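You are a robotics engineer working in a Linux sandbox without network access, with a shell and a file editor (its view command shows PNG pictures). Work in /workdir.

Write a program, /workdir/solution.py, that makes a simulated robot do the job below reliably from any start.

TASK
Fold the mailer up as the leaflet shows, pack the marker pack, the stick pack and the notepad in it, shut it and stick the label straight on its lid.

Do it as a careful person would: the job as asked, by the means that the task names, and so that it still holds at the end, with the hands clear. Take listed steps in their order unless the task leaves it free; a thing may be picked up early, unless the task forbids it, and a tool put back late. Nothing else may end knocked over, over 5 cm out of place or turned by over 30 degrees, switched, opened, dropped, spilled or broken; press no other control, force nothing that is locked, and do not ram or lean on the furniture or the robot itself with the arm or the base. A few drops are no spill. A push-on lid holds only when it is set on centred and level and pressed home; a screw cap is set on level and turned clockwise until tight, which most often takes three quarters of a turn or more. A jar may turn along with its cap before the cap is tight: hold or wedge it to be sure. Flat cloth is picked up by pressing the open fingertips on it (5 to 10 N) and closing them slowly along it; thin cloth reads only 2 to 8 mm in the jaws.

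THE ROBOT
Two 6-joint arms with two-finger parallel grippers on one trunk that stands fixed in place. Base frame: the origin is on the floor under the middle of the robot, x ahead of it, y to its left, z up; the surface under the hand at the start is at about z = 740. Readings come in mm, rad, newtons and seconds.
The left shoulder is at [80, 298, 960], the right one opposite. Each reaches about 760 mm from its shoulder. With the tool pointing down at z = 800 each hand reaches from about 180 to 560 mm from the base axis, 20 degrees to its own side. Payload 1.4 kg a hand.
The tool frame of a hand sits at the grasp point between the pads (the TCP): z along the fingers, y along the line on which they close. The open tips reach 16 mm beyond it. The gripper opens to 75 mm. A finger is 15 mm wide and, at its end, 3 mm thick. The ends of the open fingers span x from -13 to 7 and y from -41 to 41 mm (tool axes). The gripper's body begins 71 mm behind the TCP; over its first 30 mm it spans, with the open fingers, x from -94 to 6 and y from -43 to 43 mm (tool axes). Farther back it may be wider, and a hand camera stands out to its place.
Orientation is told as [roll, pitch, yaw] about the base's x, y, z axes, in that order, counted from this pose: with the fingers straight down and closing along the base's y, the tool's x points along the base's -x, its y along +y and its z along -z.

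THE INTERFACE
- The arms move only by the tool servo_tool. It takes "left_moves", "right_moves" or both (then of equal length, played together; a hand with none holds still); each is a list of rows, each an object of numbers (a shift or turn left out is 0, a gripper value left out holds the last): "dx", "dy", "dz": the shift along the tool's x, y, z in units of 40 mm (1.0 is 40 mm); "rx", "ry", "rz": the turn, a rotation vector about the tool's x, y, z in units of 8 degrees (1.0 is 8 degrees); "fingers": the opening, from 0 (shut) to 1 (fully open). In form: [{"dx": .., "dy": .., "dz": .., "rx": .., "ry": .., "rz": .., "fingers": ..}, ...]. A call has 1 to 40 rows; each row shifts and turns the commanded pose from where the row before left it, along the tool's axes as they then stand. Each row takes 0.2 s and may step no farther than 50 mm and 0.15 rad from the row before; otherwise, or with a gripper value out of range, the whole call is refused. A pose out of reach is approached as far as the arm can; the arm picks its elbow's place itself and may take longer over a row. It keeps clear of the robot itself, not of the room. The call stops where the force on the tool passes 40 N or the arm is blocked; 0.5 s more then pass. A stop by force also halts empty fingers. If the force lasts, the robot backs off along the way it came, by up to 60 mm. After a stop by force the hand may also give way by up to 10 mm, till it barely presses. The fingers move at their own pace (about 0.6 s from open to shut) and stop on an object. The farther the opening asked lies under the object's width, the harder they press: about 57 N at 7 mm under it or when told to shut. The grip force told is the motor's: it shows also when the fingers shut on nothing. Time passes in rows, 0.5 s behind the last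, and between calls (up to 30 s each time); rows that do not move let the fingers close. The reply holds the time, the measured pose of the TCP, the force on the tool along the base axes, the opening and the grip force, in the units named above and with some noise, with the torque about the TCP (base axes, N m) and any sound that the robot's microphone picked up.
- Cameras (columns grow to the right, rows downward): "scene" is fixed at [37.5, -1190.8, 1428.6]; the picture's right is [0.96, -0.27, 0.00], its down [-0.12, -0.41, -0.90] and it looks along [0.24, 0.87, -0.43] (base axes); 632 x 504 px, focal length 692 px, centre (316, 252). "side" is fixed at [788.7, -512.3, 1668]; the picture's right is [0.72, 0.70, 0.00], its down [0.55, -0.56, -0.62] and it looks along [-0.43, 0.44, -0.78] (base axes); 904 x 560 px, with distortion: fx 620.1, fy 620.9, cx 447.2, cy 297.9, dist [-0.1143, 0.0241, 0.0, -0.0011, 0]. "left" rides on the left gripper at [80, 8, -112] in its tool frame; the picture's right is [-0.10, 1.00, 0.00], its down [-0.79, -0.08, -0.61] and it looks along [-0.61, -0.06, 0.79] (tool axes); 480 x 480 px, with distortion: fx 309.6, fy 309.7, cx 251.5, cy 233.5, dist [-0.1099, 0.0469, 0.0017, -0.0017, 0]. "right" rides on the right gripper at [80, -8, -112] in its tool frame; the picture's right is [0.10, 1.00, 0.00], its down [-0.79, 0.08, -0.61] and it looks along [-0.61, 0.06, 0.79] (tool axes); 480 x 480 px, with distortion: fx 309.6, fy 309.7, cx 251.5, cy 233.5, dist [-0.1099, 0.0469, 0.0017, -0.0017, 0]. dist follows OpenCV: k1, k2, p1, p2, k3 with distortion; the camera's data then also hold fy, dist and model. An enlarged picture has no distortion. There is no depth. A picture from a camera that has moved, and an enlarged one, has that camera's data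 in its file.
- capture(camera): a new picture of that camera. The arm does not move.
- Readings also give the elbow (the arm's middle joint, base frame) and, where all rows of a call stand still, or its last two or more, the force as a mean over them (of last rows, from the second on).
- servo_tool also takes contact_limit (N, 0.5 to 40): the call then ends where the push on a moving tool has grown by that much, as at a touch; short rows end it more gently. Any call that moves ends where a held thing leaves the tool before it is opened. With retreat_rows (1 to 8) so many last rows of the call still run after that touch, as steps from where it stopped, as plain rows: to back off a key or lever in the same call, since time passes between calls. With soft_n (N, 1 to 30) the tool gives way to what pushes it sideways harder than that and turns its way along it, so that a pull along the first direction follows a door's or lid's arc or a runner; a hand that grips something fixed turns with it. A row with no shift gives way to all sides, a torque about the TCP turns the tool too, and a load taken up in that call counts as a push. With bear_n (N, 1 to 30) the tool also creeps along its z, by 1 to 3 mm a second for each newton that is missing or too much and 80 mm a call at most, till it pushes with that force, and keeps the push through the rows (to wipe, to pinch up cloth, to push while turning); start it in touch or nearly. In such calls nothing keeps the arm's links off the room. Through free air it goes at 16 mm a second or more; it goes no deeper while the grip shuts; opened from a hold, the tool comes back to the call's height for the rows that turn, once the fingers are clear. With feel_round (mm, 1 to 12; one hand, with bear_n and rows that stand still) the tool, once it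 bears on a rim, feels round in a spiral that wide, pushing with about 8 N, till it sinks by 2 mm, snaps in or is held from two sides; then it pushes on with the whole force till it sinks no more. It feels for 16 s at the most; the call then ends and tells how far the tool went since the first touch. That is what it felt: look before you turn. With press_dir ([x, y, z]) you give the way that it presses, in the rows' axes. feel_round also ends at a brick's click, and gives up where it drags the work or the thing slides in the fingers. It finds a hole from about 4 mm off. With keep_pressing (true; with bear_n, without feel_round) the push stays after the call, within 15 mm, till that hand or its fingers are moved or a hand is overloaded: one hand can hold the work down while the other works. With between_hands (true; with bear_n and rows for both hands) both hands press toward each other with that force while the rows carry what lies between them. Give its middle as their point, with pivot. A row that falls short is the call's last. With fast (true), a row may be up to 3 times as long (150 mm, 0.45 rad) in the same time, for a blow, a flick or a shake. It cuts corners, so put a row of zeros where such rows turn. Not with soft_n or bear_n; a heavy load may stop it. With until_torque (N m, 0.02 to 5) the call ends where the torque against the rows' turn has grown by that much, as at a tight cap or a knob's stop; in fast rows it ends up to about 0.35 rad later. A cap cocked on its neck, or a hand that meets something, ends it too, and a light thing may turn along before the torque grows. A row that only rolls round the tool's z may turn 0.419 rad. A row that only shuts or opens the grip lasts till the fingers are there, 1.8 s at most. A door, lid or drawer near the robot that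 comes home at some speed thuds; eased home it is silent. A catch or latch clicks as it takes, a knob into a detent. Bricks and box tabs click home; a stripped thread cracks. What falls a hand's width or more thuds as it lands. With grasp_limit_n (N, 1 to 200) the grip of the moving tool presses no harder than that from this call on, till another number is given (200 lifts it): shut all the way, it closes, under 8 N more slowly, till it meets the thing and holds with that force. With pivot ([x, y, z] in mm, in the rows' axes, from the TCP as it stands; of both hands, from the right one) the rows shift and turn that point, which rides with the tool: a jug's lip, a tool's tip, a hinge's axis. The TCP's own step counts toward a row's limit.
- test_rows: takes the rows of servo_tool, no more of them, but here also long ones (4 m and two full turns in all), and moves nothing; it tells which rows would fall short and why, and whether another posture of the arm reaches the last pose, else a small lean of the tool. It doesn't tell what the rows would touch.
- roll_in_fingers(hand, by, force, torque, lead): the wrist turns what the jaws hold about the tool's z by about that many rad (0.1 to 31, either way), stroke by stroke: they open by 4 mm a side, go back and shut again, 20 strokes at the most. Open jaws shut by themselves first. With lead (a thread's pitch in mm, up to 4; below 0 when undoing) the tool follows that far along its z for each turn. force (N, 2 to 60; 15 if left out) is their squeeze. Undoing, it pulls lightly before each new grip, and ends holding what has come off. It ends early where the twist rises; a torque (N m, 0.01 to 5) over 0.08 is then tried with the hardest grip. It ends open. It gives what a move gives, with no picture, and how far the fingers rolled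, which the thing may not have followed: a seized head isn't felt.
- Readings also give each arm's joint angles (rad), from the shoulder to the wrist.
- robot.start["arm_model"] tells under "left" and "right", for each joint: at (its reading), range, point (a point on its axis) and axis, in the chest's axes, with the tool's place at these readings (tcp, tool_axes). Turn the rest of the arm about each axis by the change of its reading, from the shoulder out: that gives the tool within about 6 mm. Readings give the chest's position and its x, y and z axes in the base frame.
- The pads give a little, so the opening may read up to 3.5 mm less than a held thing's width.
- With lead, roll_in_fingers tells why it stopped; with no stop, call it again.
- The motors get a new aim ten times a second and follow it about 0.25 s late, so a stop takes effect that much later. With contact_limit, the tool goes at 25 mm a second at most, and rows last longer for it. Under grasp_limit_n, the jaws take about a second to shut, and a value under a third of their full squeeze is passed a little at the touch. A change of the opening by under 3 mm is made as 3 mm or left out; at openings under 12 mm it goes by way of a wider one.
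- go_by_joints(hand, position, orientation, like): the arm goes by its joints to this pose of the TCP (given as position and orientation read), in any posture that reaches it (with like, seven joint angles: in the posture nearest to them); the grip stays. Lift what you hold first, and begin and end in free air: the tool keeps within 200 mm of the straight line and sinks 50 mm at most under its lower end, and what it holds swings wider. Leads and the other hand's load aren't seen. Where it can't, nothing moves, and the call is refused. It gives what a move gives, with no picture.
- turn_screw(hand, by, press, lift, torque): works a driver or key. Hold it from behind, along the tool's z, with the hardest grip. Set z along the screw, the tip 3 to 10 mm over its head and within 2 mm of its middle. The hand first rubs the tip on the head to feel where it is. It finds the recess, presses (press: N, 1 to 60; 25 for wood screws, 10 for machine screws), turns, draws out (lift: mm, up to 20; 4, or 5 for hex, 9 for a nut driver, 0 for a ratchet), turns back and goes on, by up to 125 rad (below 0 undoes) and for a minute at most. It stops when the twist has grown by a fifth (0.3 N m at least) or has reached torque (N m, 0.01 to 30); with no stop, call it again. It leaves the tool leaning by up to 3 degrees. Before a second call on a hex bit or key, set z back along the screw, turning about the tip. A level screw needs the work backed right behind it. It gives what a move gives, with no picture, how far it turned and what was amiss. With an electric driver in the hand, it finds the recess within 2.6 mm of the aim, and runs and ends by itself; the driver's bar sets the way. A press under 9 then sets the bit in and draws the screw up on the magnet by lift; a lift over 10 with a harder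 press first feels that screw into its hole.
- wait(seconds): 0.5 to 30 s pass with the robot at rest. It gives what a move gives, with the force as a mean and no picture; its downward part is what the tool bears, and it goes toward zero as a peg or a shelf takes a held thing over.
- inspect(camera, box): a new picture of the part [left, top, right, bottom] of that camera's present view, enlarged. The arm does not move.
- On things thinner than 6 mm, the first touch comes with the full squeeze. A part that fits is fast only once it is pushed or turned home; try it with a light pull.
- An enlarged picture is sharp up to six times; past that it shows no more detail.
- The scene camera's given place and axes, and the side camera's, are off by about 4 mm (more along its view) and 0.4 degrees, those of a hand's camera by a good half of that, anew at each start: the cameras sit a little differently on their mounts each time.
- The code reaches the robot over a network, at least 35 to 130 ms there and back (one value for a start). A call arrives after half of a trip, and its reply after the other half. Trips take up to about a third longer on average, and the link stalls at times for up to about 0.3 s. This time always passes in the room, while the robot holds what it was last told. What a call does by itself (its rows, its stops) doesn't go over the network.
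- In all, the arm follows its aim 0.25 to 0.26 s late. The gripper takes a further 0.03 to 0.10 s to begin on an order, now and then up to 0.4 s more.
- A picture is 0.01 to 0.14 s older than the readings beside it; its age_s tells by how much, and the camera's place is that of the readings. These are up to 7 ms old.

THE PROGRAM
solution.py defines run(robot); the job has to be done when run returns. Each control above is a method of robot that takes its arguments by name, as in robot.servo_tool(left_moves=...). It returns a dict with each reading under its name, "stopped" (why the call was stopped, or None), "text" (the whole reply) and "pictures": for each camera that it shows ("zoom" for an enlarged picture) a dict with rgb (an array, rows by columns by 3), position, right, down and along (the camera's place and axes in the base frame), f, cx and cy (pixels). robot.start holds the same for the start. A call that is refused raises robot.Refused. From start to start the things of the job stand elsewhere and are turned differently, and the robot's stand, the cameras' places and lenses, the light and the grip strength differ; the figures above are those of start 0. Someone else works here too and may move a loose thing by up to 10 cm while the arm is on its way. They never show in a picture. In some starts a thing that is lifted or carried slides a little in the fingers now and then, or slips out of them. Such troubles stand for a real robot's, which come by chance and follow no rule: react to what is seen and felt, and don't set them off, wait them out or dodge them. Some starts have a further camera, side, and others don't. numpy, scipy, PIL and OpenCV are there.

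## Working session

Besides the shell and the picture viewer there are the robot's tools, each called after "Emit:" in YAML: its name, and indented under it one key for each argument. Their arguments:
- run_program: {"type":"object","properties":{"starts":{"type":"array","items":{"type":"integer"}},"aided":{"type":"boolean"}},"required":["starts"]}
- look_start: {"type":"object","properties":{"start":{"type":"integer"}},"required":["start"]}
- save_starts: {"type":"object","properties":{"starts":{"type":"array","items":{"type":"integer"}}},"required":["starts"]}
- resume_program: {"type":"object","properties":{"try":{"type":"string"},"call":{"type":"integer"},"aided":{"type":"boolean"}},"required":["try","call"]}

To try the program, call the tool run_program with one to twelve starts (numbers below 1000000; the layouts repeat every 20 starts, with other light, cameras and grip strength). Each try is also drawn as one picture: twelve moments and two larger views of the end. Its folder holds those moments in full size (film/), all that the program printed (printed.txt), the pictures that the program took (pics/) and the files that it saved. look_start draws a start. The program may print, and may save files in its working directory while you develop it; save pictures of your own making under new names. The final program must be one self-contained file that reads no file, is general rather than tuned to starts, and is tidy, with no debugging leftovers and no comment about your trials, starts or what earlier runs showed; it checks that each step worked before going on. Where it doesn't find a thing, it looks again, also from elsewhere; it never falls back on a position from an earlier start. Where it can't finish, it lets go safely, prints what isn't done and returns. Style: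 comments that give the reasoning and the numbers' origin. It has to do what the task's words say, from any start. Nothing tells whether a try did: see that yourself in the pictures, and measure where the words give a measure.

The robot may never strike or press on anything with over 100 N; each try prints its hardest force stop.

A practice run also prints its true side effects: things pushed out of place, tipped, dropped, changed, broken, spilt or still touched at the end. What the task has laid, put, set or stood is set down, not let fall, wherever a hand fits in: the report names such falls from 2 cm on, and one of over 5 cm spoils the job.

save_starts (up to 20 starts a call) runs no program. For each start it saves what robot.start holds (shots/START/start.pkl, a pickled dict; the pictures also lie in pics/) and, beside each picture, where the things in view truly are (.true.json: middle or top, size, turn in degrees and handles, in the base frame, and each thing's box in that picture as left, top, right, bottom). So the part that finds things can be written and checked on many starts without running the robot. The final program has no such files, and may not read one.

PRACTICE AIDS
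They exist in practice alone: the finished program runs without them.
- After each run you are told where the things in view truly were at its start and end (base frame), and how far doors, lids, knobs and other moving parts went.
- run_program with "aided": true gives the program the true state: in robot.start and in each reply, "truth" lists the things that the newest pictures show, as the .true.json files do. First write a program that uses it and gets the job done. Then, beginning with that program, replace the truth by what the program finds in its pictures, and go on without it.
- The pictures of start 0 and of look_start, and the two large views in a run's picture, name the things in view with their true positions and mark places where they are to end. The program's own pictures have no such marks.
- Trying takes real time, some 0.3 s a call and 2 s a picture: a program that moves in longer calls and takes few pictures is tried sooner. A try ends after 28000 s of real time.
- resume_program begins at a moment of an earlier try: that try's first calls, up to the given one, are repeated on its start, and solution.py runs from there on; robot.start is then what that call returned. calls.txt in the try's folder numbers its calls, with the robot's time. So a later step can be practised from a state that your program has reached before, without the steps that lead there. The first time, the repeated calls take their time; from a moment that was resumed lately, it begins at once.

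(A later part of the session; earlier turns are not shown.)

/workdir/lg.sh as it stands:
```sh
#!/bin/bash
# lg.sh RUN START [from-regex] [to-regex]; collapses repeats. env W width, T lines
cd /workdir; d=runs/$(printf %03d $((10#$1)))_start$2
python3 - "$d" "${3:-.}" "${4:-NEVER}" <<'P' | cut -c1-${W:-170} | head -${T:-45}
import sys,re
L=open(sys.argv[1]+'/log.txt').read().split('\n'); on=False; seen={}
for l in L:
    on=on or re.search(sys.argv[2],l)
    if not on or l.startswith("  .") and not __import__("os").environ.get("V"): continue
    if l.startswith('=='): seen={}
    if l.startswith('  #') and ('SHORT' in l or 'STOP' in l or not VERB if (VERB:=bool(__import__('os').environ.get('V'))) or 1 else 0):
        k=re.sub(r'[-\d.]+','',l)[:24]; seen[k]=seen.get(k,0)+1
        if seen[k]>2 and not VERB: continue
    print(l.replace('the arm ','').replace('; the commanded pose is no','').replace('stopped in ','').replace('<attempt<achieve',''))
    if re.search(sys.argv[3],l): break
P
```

```bash
cd /workdir && V=1 T=22 W=200 ./lg.sh 101 37 "== sf\+"; cat src/h_tray.py
```

```text
== sf+ done, call 560, 1095s real, cpu 91, clock 958
  .#561 travel l(-300,-65,190) e(-1,0,0) F(0,-3,-2) o0    > 
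  .#562 travel r(96,105,73) e(-3,6,1) F(3,-5,0) o36    > 
  .#563 pinch r(100,111,29) e(0,4,1) F(3,-8,1) o36    > 
  .#564 pinch r(99,113,27) e(0,6,-1) F(2,-4,-1) o2    > at=(395,44,-83,1) backE+=90
  .#566 back_wall r(101,88,40) e(2,-10,-7) F(-2,3,0) o2    > at=(375,36,-83,2) back=14 backE+=91 inner-=34
  .#567 travel l(-57,-32,200) e(3,-1,-1) F(-3,-3,-2) o0    > at=(376,36,-82,2) back=13
 #571 look3 [376,36,-82 t2] e(7,-1)-0.2 sh0.64 back=13+4 backE-=95-14 backE+=91-93
  .#572 travel l(-99,87,81) e(0,-4,-1) F(-3,-5,0) o36    > outer-=24 wing-=1
  .#573 pinch l(-99,87,34) e(0,-3,-3) F(-1,1,1) o36    > at=(376,36,-82,3)
  .#574 pinch l(-100,87,32) e(-1,-3,-5) F(0,2,2) o2    > at=(377,31,-82,3) back=12 backE+=92 backE-=90
  .#576 withdraw r(92,116,48) e(2,2,1) F(0,2,-2) o36    > at=(377,29,-82,3)
  .#577 withdraw r(90,85,79) e(1,1,-1) F(-2,4,-1) o36    > 
  .#578 travel r(343,-132,190) e(-1,2,0) F(-1,-2,-2) o36    > at=(376,29,-82,3)
  .#579 back_wall l(-103,63,39) e(-4,-12,-6) F(2,3,0) o2    > at=(362,30,-82,3) back=35
  .#580 travel r(43,-47,197) e(0,0,1) F(2,-3,-1) o36    > at=(363,30,-82,3)
 #584 look3 [363,30,-82 t3] e(7,0)-0.3 sh0.46 back=35+5 backE-=90-75 backE+=92-14
 #584 look3 [363,30,-82 t3] e(6,0)-0.2 sh0.46 back=35+5 backE-=90-75 backE+=92-14
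  .#585 travel r(30,-97,203) e(-1,1,2) F(-2,2,1) o36    > at=(363,30,-82,4)
 #589 look3 [363,30,-82 t4] e(2,-2)-0.5 sh0.31 front=88-25 back=35+8 frontE+=89-93 backE+=92-14 outer+=18+1 top+=4-2 inner+=40-7 frontE-=91-106 backE-=90-74 outer-=24+6 top-=6+2 inner-=34-47
 #589 look3 [363,30,-82 t4] e(2,0)-0.5 sh0.30 front=88-23 back=35+9 frontE+=89-104 backE+=92-17 outer+=18-3 top+=4-4 inner+=40-6 frontE-=91-108 backE-=90-83 outer-=24+5 top-=6+12 inner-=34+0
  .#590 travel r(128,-99,155) e(3,1,-1) F(-1,3,1) o36    > 


# ----------------------------------------------------------- folding the tray

FRONT_EARS, BACK_EARS = ([named(part, sign) for sign in HAND] for part in ('front ear', 'back ear'))


class Folder(Mover):
    def peel(self, side, path, crease, twists=(0, 4, -4), seconds=3):
        """Lifts an edge by the friction of a pad that pushes against it, its tip on the table; the
        hand that holds the blank pushes back. Where the edge overhangs, the tip goes lower. In the
        first degrees the edge may slip under the tip, which then shoots forward: the hand tries
        again with the next twist, so that another part of the pad takes the edge."""
        rig, arm, holder = self.rig, self.rig.arms[side], OTHER[side]
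        held = self.holding[holder]
        braced = held.but(push=held.push + max(0, -path[2].push @ crease.out - 5) * crease.out)
        for twist in twists:
            aims, overshoots = [aim.but(rot=turn(Z, twist) @ aim.rot) for aim in path], []
            self.reach(side, aims[0].but(20 * Z))
            floor = rig.touch(side, aims[0].but(5 * Z), force=7) or aims[0].but(-6 * Z)
            aims = [aim.but(floor.at - path[0].at) for aim in aims]
            rig.go(side, aims[1], step=8)
            for aim in aims[2:7]:
                rig.move({side: aim, holder: braced}, step=10)
                overshoots.append((aim.at - arm.here(aim.finger).at) @ crease.out)
                slipped = overshoots[-1] > min(20, overshoots[0] + 7)
                if slipped:
                    break
            else:
                rig.go(side, *aims[7:], step=10)
                rig.wait(seconds)
            clear = arm.aim.but(12 * crease.out, push=0 * Z)
            away = clear.but(at=path[0].at + 12 * crease.out + max(12, 0.6 * (clear.at[2] - TABLE)) * Z)
            rig.move({side: [clear, away], holder: held}, step=20)
            if not slipped:
                return

    def front_wall(self):
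        """The wall springs back by 60 degrees, so it is pressed over to 150."""
        rig = self.rig
        peeling = lambda box, push=15: peel_path(Crease(box, 'front', -32), 64, push, -1, gap=36)
        folding = lambda box, start=12: fold_path(Crease(box, 'front', -80), 64, start, 130, -1, 45)

        def attempt(failed):
            self.make_room(lambda box: {'left': peeling(box) + folding(box)})
            path = peeling(self.box, 15 + failed)
            self.hold('right', [(10, 25), (25, 25)], path + folding(self.box), 30, (10 + failed) * -self.box.axes[:, 1])
            if self.box.folds['front'] < 6:
                self.peel('left', path, Crease(self.box, 'front', 0), (4, 8, 0, -4))
                self.look({'front': 12})
            if self.box.folds['front'] >= 6:
                crease, path, held = Crease(self.box, 'front', -80), folding(self.box, self.box.folds['front']), self.holding['right']
                self.reach('left', path[0].but(8 * Z))
                rig.move({'left': path, 'right': [held, held.but(push=held.push + 5 * crease.out)]}, step=15)
                for angle, force in ((138, 8), (145, 15), (150, 22)):
                    rig.go('left', path[-1].but(at=crease.at(angle, 54) + 2 * Z, push=force * leaning(-crease.out, 25)), step=10)
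                rig.wait(SETTING)
                back = [aim.but(push=0 * Z) for aim in folding(self.box)[:-7:-1]]
                rig.move({'left': back + [back[-1].but(50 * Z)], 'right': held}, step=20)
                self.room.box = self.box.but({'front': 88} | dict.fromkeys(FRONT_EARS, -8))
            self.let_go('right')
            self.look({name: self.box.folds[name] for name in ['front', *FRONT_EARS]})

        self.achieve('raise the front wall', lambda: self.box.folds['front'] > 80, attempt)

    def front_ear(self, sign):
        rig, side, name = self.rig, HAND[sign], named('front ear', sign)
        twisting = lambda box, angles: twist_path(Crease(box, name, -108), 40, angles, 0, sign)

        def attempt(failed):
            self.make_room(lambda box: {side: twisting(box, (20, 150))})
            start = self.box.folds[name]
            path = [aim for aim in twisting(self.box, range(int(max(start, 0)), 161, 10)) if rig.arms[side].reaches([aim])]
            self.hold(OTHER[side], [(-60 * sign, 30), (-140 * sign, 0)], path, 18)
            if self.pinch(side, path[0].but(at=twisting(self.box, [start])[0].at), 70 if start < 50 else 40, 25):
                rig.go(side, *path, step=20)
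                rig.wait(SETTING)
                rig.go(side, *twisting(self.box, range(150, 89, -10)), step=20)
            self.withdraw(side)
            self.let_go(OTHER[side])
            self.look({name: 88, 'front': self.box.folds['front']})

        self.achieve('turn a front ear in', lambda: self.box.folds[name] > 72, attempt)

    def back_ear(self, sign):
        rig, side, name = self.rig, HAND[sign], named('back ear', sign)
        peeling = lambda box, push=6: peel_path(Crease(box, name, 90), 60, push, -sign)

        def attempt(failed):
            self.make_room(lambda box: {side: peeling(box) + back_ear_path(box, sign)})
            self.hold(OTHER[side], [(-50 * sign, 45), (-140 * sign, 30)], peeling(self.box) + back_ear_path(self.box, sign))
            if self.box.folds[name] < 6:
                self.peel(side, peeling(self.box, 6 + 1.5 * failed), Crease(self.box, name, 90))
                self.look({name: 12})
            if self.box.folds[name] >= 6:
                path, back = back_ear_path(self.box, sign, self.box.folds[name]), back_ear_path(self.box, sign)[:-7:-1]
                self.reach(side, path[0].but(8 * Z))
                rig.go(side, *path, step=15)
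                rig.wait(SETTING)
                rig.go(side, *[aim.but(push=0 * Z) for aim in back + [back[-1].but(40 * Z)]], step=20)
                self.room.box = self.box.but({name: 90})
            self.let_go(OTHER[side])
            self.look({name: self.box.folds[name]})

        self.achieve('turn a back ear in', lambda: self.box.folds[name] > 75, attempt)

    def side_flap(self, sign):
        """Breaks a side flap's creases, so that it stays off the table for the finger that rolls it."""
        rig, side, names = self.rig, HAND[sign], [named(part, sign) for part in ('outer', 'top', 'inner')]
        peeling = lambda box, push=9: peel_path(Crease(box, names[1], 0), 70, push, -sign, 50)
        lifted = lambda: self.box.hulls()[list(PANELS).index(names[2])][:, 2].max() - TABLE

        def attempt(failed):
            self.make_room(lambda box: {side: peeling(box) + lift_path(box, sign)})
            self.hold(OTHER[side], [(-30 * sign, 0)], peeling(self.box) + lift_path(self.box, sign))
            if lifted() < 12:
                self.peel(side, peeling(self.box, 9 + 1.5 * failed), Crease(self.box, names[1], 0), seconds=6)
                self.look(dict(zip(names, (0, 8, 18))))
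            if lifted() >= 12:
                path = lift_path(self.box, sign)
                self.reach(side, path[0].but(15 * Z))
                floor = rig.touch(side, path[0].but(3 * Z)) or path[0]
                rig.go(side, *[aim.but((floor.at[2] - TABLE) * Z) for aim in path], step=14)
                rig.wait(SETTING)
                rig.go(side, path[-1].but(60 * sign * self.box.axes[:, 0] + 50 * Z, push=0 * Z), step=20)
                self.room.box = self.box.but(dict(zip(names, (21, 5, 39))))
            self.let_go(OTHER[side])
            self.look({name: self.box.folds[name] for name in names})

        self.achieve('lift a side flap', lambda: lifted() > 55, attempt)

    def back_wall(self, side):
        """The hands raise the back wall by its ears, hand over hand; it lags 7 degrees behind each stroke
        but the last. Gives the hand that keeps it up, with room for the other one to roll."""
        for _ in range(8):
            start = self.box.folds['back']
            last = 42 if start < 15 else 37
            ends = [min(88, start + last - first) for first in range(10 if start < 15 else 0, 25, 3)]
            path, end = max(((raise_path(self.box, SIGN[side], start, end, last), end) for end in ends),
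                            key=lambda own: self.rig.arms[side].reaches(own[0]))
            if self.pinch(side, path[0], 36):
                if OTHER[side] in self.holding:
                    self.withdraw(OTHER[side], 36)
                    self.room.make_way(side, path, 40)
                self.rig.go(side, *path[1:], step=12, degrees=5)
                self.holding[side] = path[-1] if end < 88 else self.bear(side, path[-1], 20, 3)
                self.room.box = self.box.but({'back': end - 7 if end < 88 else 87})
            else:
                self.withdraw(side, 36)
            self.look({name: self.box.folds[name] for name in ('back', *BACK_EARS)})
            if side in self.holding:
                if end == 88 and self.box.folds['back'] > 81 and self.can_roll(-SIGN[side]):
                    return side
                if end == 88 and not any(map(self.can_roll, HAND)):
                    raise Unfinished('the mailer has slid to where its sides cannot be rolled')
                side = OTHER[side]
        raise Unfinished('could not raise the back wall')

    def can_roll(self, sign):
        return self.room.clearance(HAND[sign], roll_path(self.box, sign)[:5]) > -2

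    def roll(self, sign):
        """A roll reads 8 to 12 mm in the jaws, an ear alone 3."""
        rig, side, path, clicks = self.rig, HAND[sign], roll_path(self.box, sign), self.rig.clicks
        self.reach(side, path[0].but(15 * Z))
        rig.go(side, *path[:5], step=15, grasp_limit_n=200)
        rig.wait(2)
        rig.go(side, *path[5:8], step=12)
        rig.go(side, *path[8:11], step=10, degrees=5)
        rig.go(side, *path[11:], step=8)
        aim = path[-1].seen_from(0).but(gap=-10, lever=-87 * path[-1].rot[:, 2])
        rig.go(side, aim, grasp_limit_n=40)
        rig.wait(1)
        if rig.arms[side].gap > 4.5:
            self.seat(sign, aim, clicks + 2 - self.room.tabs[sign])
        rig.go(side, aim.but(gap=17), aim.but(gap=36), aim.but(70 * Z, gap=36), grasp_limit_n=200)
        self.room.tabs[sign] += rig.clicks - clicks

    def seat(self, sign, aim, clicks):
        """The jaws keep the tabs over their slots, but so lightly that the inner wall can glide
        down when the gripper's body presses on the roll. Rocking helps it over the friction."""
        rig, side, (across, ahead, _) = self.rig, HAND[sign], self.box.axes.T
        for force, grip in ((30, 10), (34, 10), (34, 20), (34, 6)):
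            rig.go(side, aim, grasp_limit_n=grip)
            rig.wait(1)
            pressed = self.bear(side, aim, force)
            if rig.clicks < clicks:
                rig.go(side, *[pressed.but(-8 * way * sign * across, rot=turn(ahead, -4 * way * sign) @ aim.rot)
                               for way in (1, -1, 1, 0)], step=8, degrees=3)
            if rig.clicks >= clicks:
                break
        rig.go(side, pressed.but(gap=17), grasp_limit_n=200)
        self.bear(side, pressed.but(gap=17), 35, 3)

    def side_wall(self, sign):
        """The pictures do not show the tabs; their two clicks tell that the wall is locked."""
        names, locked = [named(part, sign) for part in ('outer', 'top', 'inner')], lambda: self.room.tabs[sign] > 1

        def attempt(failed):
            if HAND[-sign] not in self.holding:
                self.make_room(lambda box: {HAND[sign]: roll_path(box, sign)[:5]})
                self.hold(HAND[-sign], [(-20 * sign, 0)], roll_path(self.box, sign), 18)
            self.roll(sign)
            if not locked():
                self.look(dict(zip(names, (60, 15, 60))) | {'back': self.box.folds['back']})
                if self.box.folds['back'] < 78 or not self.can_roll(sign):
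                    raise Unfinished('the mailer has slipped in the hand that holds it')

        self.achieve('roll a side wall in', locked, attempt, 3)
        self.room.box = self.box.but(dict.fromkeys(names, 90))

    def walls(self):
        """The back wall is held up till the first side wall has locked it."""
        def paths(sign):
            return lambda box: {HAND[sign]: raise_path(box, sign, 0, 32, 42)[::5],
                                HAND[-sign]: roll_path(box, -sign)[:5] + raise_path(box, -sign, 25, 62)[::5]}

        if max(self.room.tabs.values()) < 2:
            sign = next((sign for sign in (1, -1) if self.room_for(paths(sign), self.box) > 2), 1)
            self.make_room(paths(sign))
            holder = self.back_wall(HAND[sign])
            self.side_wall(-SIGN[holder])
            self.withdraw(holder, 24, 70)
            self.look({'back': 89, 'front': 89})
        self.side_wall(min(HAND, key=self.room.tabs.get))
        self.let_go(*list(self.holding))
        self.room.box = self.box.but(dict.fromkeys(['front', 'back', *FRONT_EARS, *BACK_EARS], 90))
        self.look({'lid': 0})
```

```bash
cd /workdir && cat src/e_paths.py; for s in 21 22 23 26 29 30 34 38; do echo "## $s"; V=1 T=60 W=140 ./lg.sh 101 $s "== sf\+" "roll" | grep "look\|back_wall"; done
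```

```text
# ------------------------------------------------- the ways of the fingertips

HAND = {-1: 'left', 1: 'right'}       # the hand on each side of the mailer's x
SIGN = {'left': -1, 'right': 1}
SETTING = 8                           # seconds that a crease takes to set while it is held


class Crease:
    """The crease of a panel where it now lies: `out` points along the unfolded panel and `up` is
    the side that it folds to. `along` picks a place on the crease, as on the flat blank."""

    def __init__(self, box, name, along):
        parent, point, axis, _ = PANELS[name]
        rot, shift = box.frames()[parent]
        self.origin = rot @ (vec(*point, 0) * (1 - abs(axis)) + along * abs(axis)) + shift
        self.axis, self.up = rot @ axis, rot[:, 2]
        self.out = np.cross(self.up, self.axis)

    def radial(self, angle):
        return cos(angle) * self.out + sin(angle) * self.up

    def at(self, angle, radius):
        return self.origin + radius * self.radial(angle)

    def force(self, angle, inward, onward=0.0):
        return onward * self.radial(angle + 90) - inward * self.radial(angle)

    def pad(self, lean, finger, pitch=0.0):
        """Tool axes that turn the pad of one finger toward the crease, the tip ahead. A pitch
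        along the crease, away from the robot, lengthens the reach."""
        pointing = cos(pitch) * leaning(-self.out, lean) + sin(pitch) * np.sign(self.axis[0]) * self.axis
        return tool_axes(finger * self.out, pointing)


def peel_path(crease, length, push, finger, top=28, gap=75):
    """No finger gets under the flat card, so a pad pushes against its edge and lifts it by friction."""
    rot = crease.pad(6 if gap > 60 else 10, finger)
    at = lambda angle, radius, *force: Aim(crease.at(angle, radius) - CARD / 2 * Z, rot, gap, finger, crease.force(angle, *force))
    return [at(0, length + 10, 0), at(0, length, min(push, 8), -6), at(0, length, push, -5),
            *[at(angle, length, push, min(push / 4, 0.3 * angle)) for angle in (3, 6, 9, *np.linspace(12, top, int(top / 14)))]]


def fold_path(crease, length, start, end, finger, gap=75, pitch=0):
    """Wedges the pad under the raised edge, which rides 12 mm above the tip, and goes on with
    the tip on the panel's face."""
    aims = []
    for angle in [start, *range(int(start) + 12, end, 14), end]:
        rot = crease.pad(np.interp(angle, (60, 120), (24, 10)), finger, np.interp(angle, (30, 90), (0, pitch)))
        at = crease.at(angle, length) + 12 * rot[:, 2] if angle < 66 else crease.at(angle, length - 14)
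        at[2] = max(at[2], TABLE + 3)
        aims.append(Aim(at + CARD / 2 * crease.radial(angle - 90), rot, np.interp(angle, (90, 140), (gap, min(gap, 55))), finger,
                        crease.force(angle, np.interp(angle, (30, 65), (3, 0)), 2)))
    return [aims[0].but(15 * crease.out, push=0 * Z)] + aims


def lift_path(box, sign):
    """Wedges the pad under a side flap's peeled edge and pushes the flap upright. It curls on
    the way, so the tip draws in."""
    crease = Crease(box, named('outer', sign), 0)
    return [Aim(crease.at(angle, radius), crease.pad(lean, -sign), 75, -sign, crease.force(angle, push, push))
            for angle, radius, lean, push in ((0.5, 152, 26, 0), (0.5, 128, 26, 2), (10, 122, 26, 1.5), (25, 116, 26, 1),
                                              (45, 108, 22, 1), (65, 98, 15, 1), (82, 90, 8, 1))]


def wall_grips(box, side):
    """A hand reaches in over its own side and pinches the front wall."""
    across, ahead, _ = box.axes.T
    return [Aim(Crease(box, 'front', SIGN[side] * x).at(box.folds['front'], 45), tool_axes(finger * ahead, leaning(-SIGN[side] * across, pitch)),
                26, box=box.without('front')) for x, pitch in ((62, 35), (46, 48), (40, 15)) for finger in (1, -1)]


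def twist_path(crease, radius, angles, slant, finger):
    """The jaws hold a panel at this radius and turn it. They point along the crease, downward,
    slanted toward the crease by so many degrees."""
    along = crease.axis * -np.sign(crease.axis[2] or 1)
    aims = []
    for angle in angles:
        rot = tool_axes(finger * crease.radial(angle + 90), cos(slant) * along - sin(slant) * crease.radial(angle))
        aims.append(Aim(crease.at(angle, radius) + 16 * rot[:, 2], rot, -10))
    return aims


def raise_path(box, sign, start, end, last=37):
    """The jaws hold a standing back ear and turn it, and with it the back wall, about the
    wall's crease. The tool ends at the tilt `last`; past 40 degrees its camera would meet the
    front wall."""
    aims, (across, ahead, _) = [], box.axes.T
    for angle in np.linspace(start, end, int((end - start) / 8) + 2):
        tcp = Crease(box.but({'back': angle}), named('back ear', sign), 104).at(92, 42)
        rot = tool_axes(-across, leaning(ahead, last + angle - end))
        aims.append(Aim(tcp + 16 * rot[:, 2] + 12 * ahead * (angle > start), rot, -10, push=-3 * Z * (angle > start)))
    return aims


def roll_path(box, sign):
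    """The fingertips raise a side flap's outer wall; any higher, they would only curl the flap. The
    outer finger keeps that wall up while the inner one turns the inner wall down over the ears. The
    tool ends tilted so far that the edge of its body, 87 mm behind the tips, can press on the roll."""
    across, ahead, _ = box.axes.T

    def aim(x, z, lean, pitch, gap, push=0.0):
        rot = turn(ahead, sign * lean) @ tool_axes(-across, leaning(ahead, pitch))
        return Aim(box.at(sign * x, 34, z), rot, gap, sign, -push * sign * across)

    return [aim(235, 30, 45, 40, 8), aim(190, 30, 45, 40, 8, 1), aim(167, 47, 45, 42, 10, 1), aim(141, 68, 45, 46, 16, 1.5),
            aim(113, 82, 45, 50, 32, 2), aim(94, 91, 45, 50, 45, 2), aim(76, 95, 45, 50, 54, 2), aim(62, 84, 40, 50, 60, 2),
            aim(57, 66, 22, 50, 54, 1), aim(61, 50, 5, 50, 46), aim(70, 38, 0, 50, 36), aim(84, 31, 0, 50, 22), aim(94, 29, 0, 50, 13)]


def back_ear_path(box, sign, start=12, end=155):
    return fold_path(Crease(box, named('back ear', sign), 90), 60, start, end, -sign, pitch=22)


def tray_paths(box):
    """For each hand, the aims that take the most reach or room while the tray is folded."""
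    paths = {}
    for sign, side in HAND.items():
        ear = Crease(box.but({'front': 88}), named('front ear', sign), -108)
        peels = peel_path(Crease(box, named('back ear', sign), 90), 60, 6, -sign), peel_path(Crease(box, named('top', sign), 0), 70, 9, -sign)
        paths[side] = [*roll_path(box, sign)[:5], lift_path(box, sign)[0], *back_ear_path(box, sign)[::3], peels[0][2], peels[1][0],
                       *twist_path(ear, 40, (20, 150), 0, sign), *raise_path(box, sign, 0, 32, 42)[::5]]
    return paths


def wing_twist(box, sign, end=105, pitch=50):
    crease, start = Crease(box, named('wing', sign), 207), box.folds[named('wing', sign)]
    return twist_path(crease, 38, np.linspace(start, end, 9), pitch, sign)


def wing_squeeze(box, sign, gap=15, pitch=55):
    """From the side, the near finger ploughs a half-folded wing on past square. By then the far
    finger lies behind the lid, so that shutting the jaws folds the wing on."""
    crease = Crease(box, named('wing', sign), 198)
    rot = tool_axes(sign * crease.up, leaning(-crease.out, pitch))

    def aim(out, up, rise, opening, push=0.0):
        return Aim(crease.origin + out * crease.out + up * crease.up + rise * Z, rot, opening, sign, -push * crease.out)

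    return [aim(62, 28, 0, 50), aim(36, 30, 0, 50), aim(22, 40, 0, 56, 2), aim(6, 44, 6, 58, 2), aim(-12, 42, 14, 58, 2),
            aim(-26, 36, 14, 48, 2), aim(-28, gap - CARD / 2, 14, gap, 2)]


def flap_paths(box):
    """The right jaws take the tuck flap and turn it level, which is as far as the wrist goes; then
    they fold it on by pushing the lid back, and draw the lid upright again. Folded to 120
    degrees the flap keeps the spring that holds the lid shut."""
    plans = []
    for slant, x in ((28, 25), (15, 35), (40, 40)):
        def aim(lid, angle, tilt=None, gap=-10):
            then = box.but({'lid': lid, 'flap': angle})
            crease = Crease(then, 'flap', x)
            tilt = angle if tilt is None else tilt
            rot = tool_axes(crease.radial(tilt + 90), -sin(slant) * box.axes[:, 0] - cos(slant) * crease.radial(tilt))
            return Aim(crease.at(angle, 30), rot, gap, box=then.without('flap'))
        first = aim(box.folds['lid'], box.folds['flap'], max(box.folds['flap'], 22))
        plans.append([first.but(-45 * first.rot[:, 2], gap=46), first, aim(0, 40), aim(-5, 66), aim(-12, 92),
                      *[aim(lean, 84 - lean) for lean in (-24, -36, -20, -4, 14, 2)]])
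    return plans


def shut_paths(box, more=0, gap=46):
    """The right jaws straddle the ridge between lid and flap: the far fingertip pushes the lid down
    while the near one keeps the flap turned in past the 103 degrees at which it clears the
    front wall. The tips stick on the card, so the flap turns in further by as many degrees as the
    tool leans `more`. Once the flap is in, the near finger swings out and the far one goes on alone."""
    (across, ahead, _), plans = box.axes.T, []
    for slant, x in ((42, 20), (30, 20)):
        def axes(lean):
            return turn(across, lean) @ tool_axes(-ahead, leaning(-across, slant))

        def aim(lid, lean, flap=112):
            crease = Crease(box.but({'lid': lid}), 'flap', x)
            near = crease.at(flap, (gap * cos(lid - lean) - CARD) / sin(flap)) + CARD / 2 * crease.radial(flap - 90)
            return Aim(near, axes(lean), gap, 1, -2.5 * sin(lid) * Z).seen_from(-1)

        ridge, lids = Crease(box, 'flap', x), np.maximum((17, 31, 45, 57, 66, 72), box.folds['lid'] + 15)
        leans = np.interp(lids, (17, 31, 45, 57, 66, 72), (5, 11, 27 + more, 41 + more, 46 + more, 41 + more))
        path = [Aim(ridge.at(0, rise) - 11 * ridge.up, axes(leans[0] + lean), gap, -1) for rise, lean in ((45, 11), (15, 7), (-3, 3))]
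        path += list(map(aim, lids, leans))
        path += [Aim(box.at(x, y, z), axes(lean), opening, -1, -5 * Z - 1.5 * ahead)
                 for y, z, lean, opening in ((-22, 87, 18, gap), (-26, 78, 8, 64), (-28, 68, 5, 68))]
        plans.append(path)
    return plans
## 21
  .#524 back_wall r(102,93,43) e(3,-5,-4) F(-1,2,3) o2    > at=(404,15,-94,0) back=25
 #529 look3 [404,15,-94] e(-1,1)-0.2 sh0.90 back=24+0 backE-=95+1 backE+=90-0 top-=4+5 inner-=38-5
  .#536 back_wall l(-101,59,40) e(-2,-11,-5) F(1,0,6) o2    > at=(399,15,-93,0)
 #541 look3 [400,15,-93] e(-1,1)-0.1 sh0.90 back=54-0 backE-=90-0 backE+=90+1 top-=4+5 inner-=38-5
  .#548 back_wall r(101,40,30) e(2,-5,0) F(-2,-2,7) o2    > at=(406,16,-94,0) outer-=21
 #556 look3 [407,16,-94] e(-1,1)+0.2 sh0.89 back=88-1 backE-=90+4 backE+=90-0 top-=4+5 inner-=38-5
## 22
  .#424 back_wall r(99,89,40) e(0,-9,-7) F(-2,1,2) o2    > at=(386,28,-92,0) back=28 backE+=89
 #429 look3 [386,28,-91] e(1,1)-0.2 sh0.90 back=28-0 backE-=94+3 backE+=89-1 top+=5+4
  .#436 back_wall l(-100,58,42) e(-1,-7,-1) F(0,-3,11) o2    > at=(384,26,-91,0)
 #441 look3 [384,26,-91] e(1,1)+0.3 sh0.82 back=60-0 backE-=90+0 backE+=90+0
  .#448 back_wall r(101,37,27) e(2,-8,-3) F(-1,0,4) o2    > at=(387,26,-92,0) backE+=89
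 #456 look3 [388,26,-92] e(1,1)+0.5 sh0.85 back=87-0 backE-=90+3 backE+=89+0 top+=5+4
## 23
  .#446 back_wall r(101,95,43) e(2,-4,-3) F(-2,3,2) o2    > at=(412,15,-92,0) back=24
 #451 look3 [412,15,-92] e(2,2)-0.2 sh0.87 back=24-0 backE-=95+0 backE+=90-1 top+=4-8 inner+=38+8
  .#458 back_wall l(-100,56,37) e(-1,-12,-7) F(2,2,4) o2    > at=(408,11,-91,0) back=58
 #463 look3 [411,11,-91] e(2,2)-0.5 sh0.85 back=58-0 backE-=90+19 backE+=91+3 top+=4-8 inner+=38+8
  .#470 back_wall r(101,40,29) e(2,-5,-1) F(-2,-1,6) o2    > at=(417,9,-92,0)
 #478 look3 [417,9,-92] e(2,3)-0.3 sh0.89 back=88-1 backE-=90+3 backE+=90-1 top+=4-8 inner+=38+8
## 26
  .#425 back_wall r(100,91,42) e(1,-7,-5) F(0,2,2) o3    > at=(381,1,-91,0) back=22
 #430 look3 [381,1,-91] e(1,1)+0.3 sh0.88 back=22-0 backE-=95+1 backE+=90-1
  .#437 back_wall l(-99,63,42) e(0,-8,-3) F(0,0,7) o3    > at=(375,-2,-90,0) back=50
 #442 look3 [375,-2,-90] e(1,2)-0.0 sh0.85 back=49-0 backE-=90-2 backE+=90+2
  .#449 back_wall r(99,41,33) e(0,-5,2) F(1,-3,8) o2    > at=(380,-1,-90,0)
 #454 look3 [380,-1,-90] e(0,3)-0.3 sh0.80 back=85+1 backE-=90+4 backE+=90-0
  .#461 back_wall l(-97,44,29) e(2,-1,-2) F(0,-3,8) o3    > at=(388,-4,-92,0) backE-=92
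 #469 look3 [388,-4,-92] e(-1,2)-0.4 sh0.82 back=88-1 backE-=91+14 backE+=90+0
  .#476 back_wall r(98,44,31) e(-1,-1,1) F(2,-5,6) o3    > at=(399,0,-93,0)
 #484 look3 [399,0,-93] e(0,2)+0.6 sh0.86 back=89-1 backE-=91+3 backE+=89+0
## 29
  .#544 back_wall r(100,94,43) e(1,-5,-3) F(-2,3,2) o2    > at=(383,2,-90,0) back=24
 #549 look3 [383,1,-91] e(0,1)+0.4 sh0.87 back=24-0 backE-=94+3 backE+=90+0 top+=3+5
  .#556 back_wall l(-102,63,41) e(-3,-6,-3) F(0,0,8) o3    > at=(378,0,-89,0) back=52 backE-=89
 #561 look3 [378,-1,-89] e(0,1)-0.2 sh0.87 back=51-0 backE-=89-3 backE+=90+2 top+=3+4
  .#568 back_wall r(100,40,31) e(1,-5,0) F(-1,-2,8) o2    > at=(386,1,-90,0) backE+=89
 #573 look3 [386,1,-91] e(1,2)+0.4 sh0.79 back=87-0 backE-=90+3 backE+=89+0 top+=3+4 inner+=39-4
  .#580 back_wall l(-98,45,31) e(1,0,1) F(-2,-6,9) o2    > at=(395,-3,-92,0) backE-=91
 #588 look3 [397,-3,-92] e(-2,1)+0.5 sh0.82 back=89-1 backE-=90-82 backE+=89-0 top+=3+5 inner+=39-4
## 30
 #507 look4 [378,62,-90] e(0,1)-0.3 sh0.87 top+=4+5 inner+=37-5
  .#512 back_wall r(103,89,40) e(4,-10,-7) F(-2,3,1) o2    > at=(375,58,-90,0) back=26
 #517 look3 [375,59,-90] e(-1,1)-0.4 sh0.86 back=26-0 backE-=92-2 backE+=90-0 top+=4+4 inner+=37-4 inner-=17+4
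  .#524 back_wall l(-100,63,43) e(-1,-3,0) F(0,0,6) o3    > at=(371,59,-89,0) outer-=35
 #529 look3 [371,59,-89] e(-2,1)+0.0 sh0.89 back=51-0 backE-=90+0 backE+=90+2 top+=4+4
  .#536 back_wall r(102,35,27) e(3,-10,-3) F(-1,2,1) o2    > at=(370,60,-90,0) backE+=89
 #544 look3 [371,60,-90] e(-1,1)+0.4 sh0.83 back=88-2 backE-=90+3 backE+=89-1 top+=4+4 inner-=17+4
## 34
  .#394 back_wall r(101,89,39) e(2,-9,-7) F(-2,3,0) o2    > at=(398,13,-92,0) back=13
 #399 look3 [397,13,-92] e(-2,2)+0.4 sh0.91 back=13-0 backE-=93+2 backE+=90-0
  .#406 back_wall l(-100,79,43) e(-1,-7,-5) F(1,2,2) o2    > at=(392,13,-90,0) back=34
 #411 look3 [392,13,-90] e(-2,2)-0.3 sh0.94 back=34-0 backE-=90+2 backE+=90-1
  .#418 back_wall r(102,51,38) e(3,-9,-2) F(0,-1,7) o2    > at=(389,14,-91,0)
 #423 look3 [389,14,-91] e(-2,2)+0.1 sh0.88 back=65-0 backE-=91+1 backE+=90+1
  .#430 back_wall l(-101,36,29) e(-2,-9,-2) F(0,-1,3) o2    > at=(392,14,-90,0) backE-=89
 #438 look3 [393,14,-90] e(-3,2)+0.1 sh0.89 back=87-1 backE-=89-2 backE+=90+4
## 38
  .#452 back_wall r(103,91,39) e(4,-8,-8) F(-2,3,1) o2    > at=(373,6,-91,0) back=19 backE-=94
 #457 look3 [373,6,-91] e(-1,0)+0.1 sh0.89 back=19-0 backE-=94+1 backE+=90-0 top+=4+4
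  .#464 back_wall l(-101,66,43) e(-2,-8,-2) F(0,1,5) o2    > at=(367,5,-89,0) back=46
 #469 look3 [367,5,-90] e(0,2)+0.4 sh0.90 back=46-0 backE-=90-2 backE+=90+4
  .#476 back_wall r(101,43,31) e(2,-6,-2) F(-1,0,4) o2    > at=(369,5,-90,0) backE+=89
 #481 look3 [370,5,-90] e(-1,2)-0.5 sh0.90 back=82-0 backE-=90+3 backE+=89+0
  .#488 back_wall l(-100,42,33) e(-1,-3,2) F(-1,-3,9) o2    > at=(377,4,-91,0)
 #496 look3 [377,4,-91] e(-1,0)-0.2 sh0.83 back=88-1 backE-=90-2 backE+=90+0
```

View /workdir/runs/101_start37/film.png

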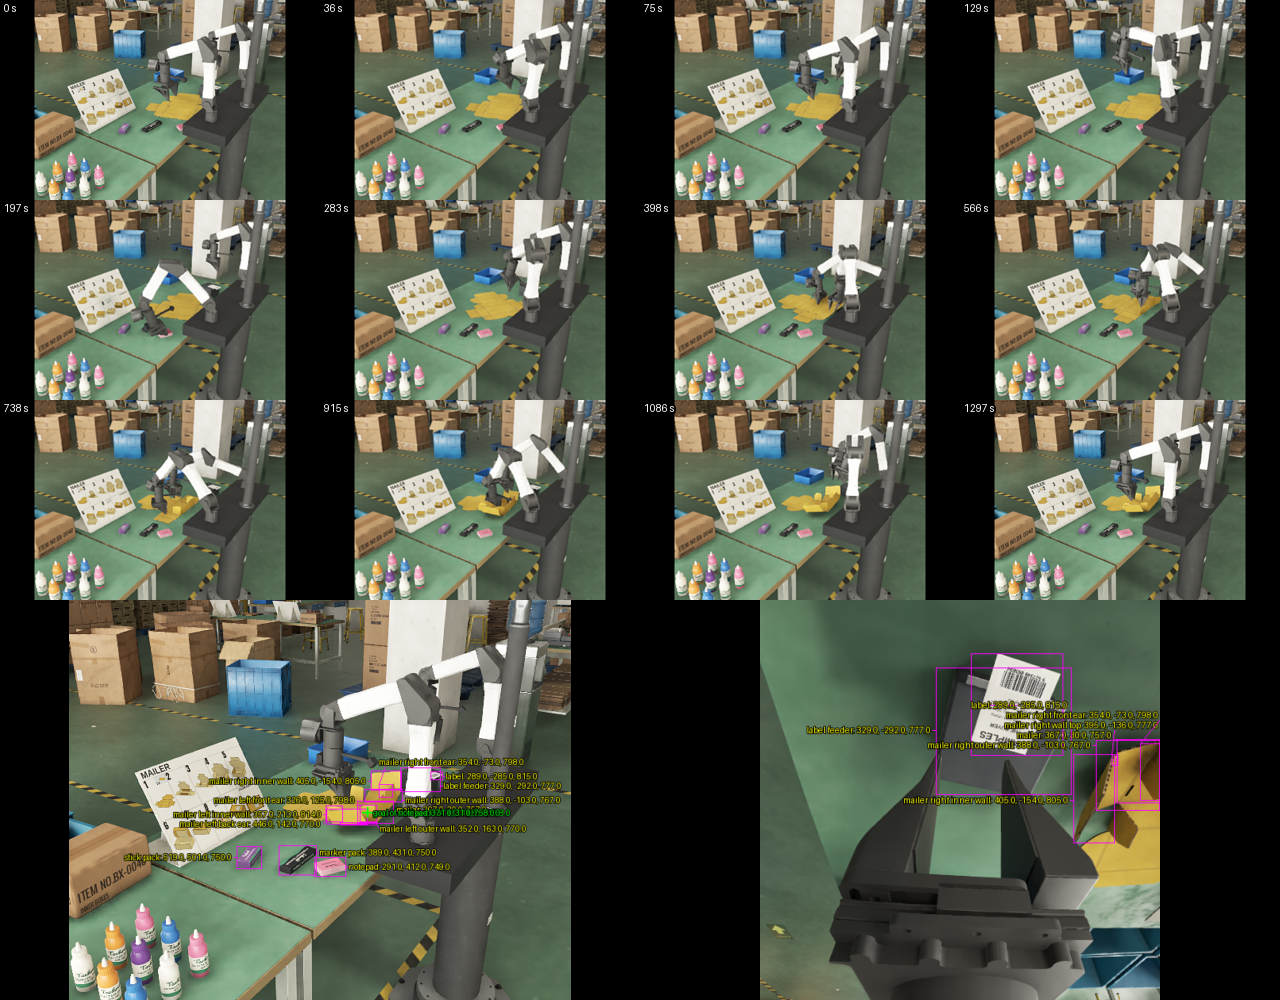

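```bash
cd /workdir && grep -n "STOP" runs/101_start23/log.txt | cut -c1-200; echo; T=75 W=150 ./lg.sh 101 30 "== be\+"
```

```text
350:  #588 STOP: stopped in row 4 (left hand): the force on the tool passed its limit at 40 N (the readings are from 
352:  #589 STOP: stopped in row 3 (left hand): the force on the tool passed its limit at 40 N (the readings are from 

== be+ done, call 406, 796s real, cpu 64, clock 698
 #430 look3 [349,92,-83] e(-1,0)-0.1 sh0.87 outer-=0+0 top-=6+2 inner-=16-3
 #447 look4 [349,92,-83] e(0,1)-0.1 sh0.91 outer-=36+0 top-=7-4 inner-=17+4
== sf- done, call 447, 901s real, cpu 70, clock 773
 #472 look3 [349,93,-83] e(1,0)-0.1 sh0.91 outer+=-0-0 top+=2+7 inner+=19-6 top-=7-4 inner-=17+4
 #491 look4 [348,93,-83] e(-1,1)-0.3 sh0.89 outer+=23-0 top+=4+6 inner+=37-4 top-=7-4 inner-=17+4
== sf+ done, call 491, 991s real, cpu 76, clock 854
 #507 look4 [378,62,-90] e(0,1)-0.3 sh0.87 top+=4+5 inner+=37-5
 #517 look3 [375,59,-90] e(-1,1)-0.4 sh0.86 back=26-0 backE-=92-2 backE+=90-0 top+=4+4 inner+=37-4 inner-=17+4
 #529 look3 [371,59,-89] e(-2,1)+0.0 sh0.89 back=51-0 backE-=90+0 backE+=90+2 top+=4+4
 #544 look3 [371,60,-90] e(-1,1)+0.4 sh0.83 back=88-2 backE-=90+3 backE+=89-1 top+=4+4 inner-=17+4
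  #580 STOP: row 1 (left hand): the force on the tool passed its limit at 41 N (the readings are from 
  #581 bear l(-96,32,19) e(5,-2,3) F(-1,-6,19) o17    > 
  #582 STOP: row 7 (left hand): the force on the tool passed its limit at 53 N (the readings are from 
  #583 bear l(-95,35,21) e(5,1,6) F(-4,-7,19) o17    > 
 #596 look4 [375,56,-84] e(-2,2)+0.2 sh0.89 back=89-1 front=88+2 top+=4+4
  #599 press l(-24,-9,4) e(-4,-9,4) F(-3,-2,7) o0    > at=(377,55,-84,0)
 #632 look4 [378,56,-84] e(-1,1)+0.6 sh0.89 lid=-1-1
== walls done, call 632, 1353s real, cpu 94, clock 1079
 #635 marker pack seen (456,389,4) err (2,2,4) z10 t0
 #667 look4 [378,56,-84] e(-1,1)+0.6 sh0.86 
 #671 marker pack in tray true (-2,31,13) turn -1 tilt 0 seen (-3,30) 0
== marker done, call 671, 1408s real, cpu 96, clock 1145
 #674 stick pack seen (303,463,122) err (0,2,0) z10 t0
 #704 look4 [376,55,-84] e(-1,1)+0.0 sh0.86 
 #708 stick pack in tray true (-3,-19,13) turn 1 tilt 0 seen (-2,-22) 0
== stick done, call 708, 1460s real, cpu 99, clock 1204
 #711 notepad seen (430,471,0) err (2,3,0) z9 t0
 #740 look4 [376,55,-84] e(-2,1)+0.0 sh0.85 
 #744 notepad in tray true (-2,1,33) turn 0 tilt 0 seen (0,1) 0
== notepad done, call 744, 1509s real, cpu 101, clock 1262
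 #757 look3 [379,55,-84] e(1,0)-0.4 sh0.87 lid=-1-1
 #771 look3 [379,55,-84] e(-1,1)-0.4 sh0.90 wing-=59+1 lid=-1+0
 #790 look4 [380,55,-85] e(-1,1)+0.2 sh0.88 wing-=94+1 lid=-1-0
== w- done, call 790, 1716s real, cpu 107, clock 1351
 #803 look3 [380,56,-84] e(-1,1)-0.2 sh0.87 lid=-1-0
 #818 look3 [379,54,-85] e(-2,1)+0.1 sh0.88 wing+=60+0 lid=-1+1
 #837 look4 [380,55,-84] e(-1,1)-0.6 sh0.91 wing+=97-1 lid=-0+1
== w+ done, call 837, 1940s real, cpu 111, clock 1445
 #853 look4 [440,22,-76] e(-1,1)+0.0 sh0.89 
 #866 look3 [444,13,-75] e(-2,1)-0.5 sh0.89 lid=-0+0
 #882 look3 [445,13,-75] e(-1,1)-0.0 sh0.83 flap=64-1 lid=2+2
 #910 look4 [466,18,-74] e(0,1)+0.5 sh0.81 lid=55+1 flap=53+37
 #925 look4 [485,42,-68] e(0,1)-0.5 sh0.78 flap=66+24
 #940 look4 [511,62,-61] e(0,1)-0.0 sh0.78 flap=66+24
 #955 look4 [537,86,-54] e(1,1)+0.2 sh0.80 flap=66+24
 #969 look4 [596,44,-56] e(-1,1)-0.2 sh0.78 flap=65+25
 #977 look4 [596,44,-56] e(0,1)-0.2 sh0.72 flap=65+25
 #993 look4 [555,18,-64] e(-1,2)-0.2 sh0.80 flap=65+25
 #1009 look4 [545,17,-67] e(0,1)+0.1 sh0.72 flap=64+26 top-=95-5 inner-=84+6
 #1024 look4 [549,10,-67] e(-1,1)+0.2 sh0.70 flap=63+27 top-=95-5 inner-=84+6
 #1039 look4 [545,2,-67] e(0,0)-0.4 sh0.71 lid=49-4 flap=63+27 top-=95-5 inner-=84+6
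 #1054 look4 [538,-2,-70] e(-1,1)-0.1 sh0.75 flap=65+25 top-=95-5 inner-=84+6
 #1069 look4 [588,-30,-82] e(-1,1)+0.2 sh0.79 flap=66+24 top-=95-5 inner-=84+6
 #1085 look4 [554,-21,-89] e(-1,0)+0.2 sh0.81 flap=65+25 top-=95-5 inner-=85+5
 #1101 look4 [539,-21,-88] e(0,1)-0.3 sh0.81 flap=66+24 top-=95-5 inner-=84+6
 #1114 look3 [549,-53,-89] e(0,1)-0.0 sh0.75 lid=53-0 flap=66+24 top-=94-4 inner-=85+5
 #1142 look4 [569,-28,-79] e(1,3)+0.3 sh0.79 lid=55+1 flap=58+32 top-=95-5 inner-=85+5
 #1157 look4 [602,-15,-71] e(0,1)-0.5 sh0.79 lid=57-4 flap=66+24 top-=95-5 inner-=85+5
 #1173 look4 [563,13,-66] e(-2,2)+0.2 sh0.84 flap=64+26 top-=95-5 inner-=85+5
 #1189 look4 [552,12,-69] e(-1,1)-0.1 sh0.86 flap=60+30 top-=95-5 inner-=85+5
  #1191 travel r(91,-46,74) e(3,18,-10) F(1,4,-2) o26  IK4  > at=(567,18,-62,0) flap=61 L=(645,-188,844,-97,30,821,867)
 #1205 look4 [567,22,-69] e(1,0)+0.2 sh0.78 flap=61+29 top-=95-5 inner-=85+5
 #1221 look4 [556,16,-71] e(-1,1)-0.1 sh0.86 flap=60+30 top-=95-5 inner-=84+6
  #1223 travel r(88,-62,80) e(0,2,-3) F(-1,-3,2) o26  IK31  > at=(562,19,-68,0) lid=50 wing+=97 L=(630,-191,841,-105,35,813,870)
  #1228 withdraw r(87,-63,81) e(-1,1,-3) F(0,1,1) o26  IK31  > L=(623,-191,835,-105,33,807,863)
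 #1236 look4 [559,20,-70] e(0,1)+0.5 sh0.83 flap=60+30 top-=95-5 inner-=84+6
 #1252 look4 [544,14,-70] e(0,2)+0.1 sh0.79 flap=62+28 top-=95-5 inner-=84+6
 #1269 look4 [546,-1,-72] e(0,1)-0.3 sh0.78 flap=62+28 top-=95-5 inner-=84+6
 #1286 look4 [552,12,-71] e(1,1)+0.4 sh0.76 flap=62+28 top-=95-5 inner-=84+6
 #1302 look4 [558,20,-69] e(0,2)+0.3 sh0.78 flap=65+25 top-=95-5 inner-=85+5
 #1317 look4 [585,-36,-64] e(-1,2)-0.1 sh0.73 flap=65+25 top-=94-4 inner-=85+5
 #1325 look4 [585,-36,-64] e(0,1)-0.1 sh0.70 flap=65+25 top-=94-4 inner-=85+5
 #1341 look4 [546,-4,-71] e(0,1)-0.3 sh0.80 flap=66+24 top-=95-5 inner-=85+5
 #1357 look4 [588,-11,-89] e(1,0)+0.2 sh0.83 lid=54+1 flap=66+24 top-=95-5 inner-=85+5
```

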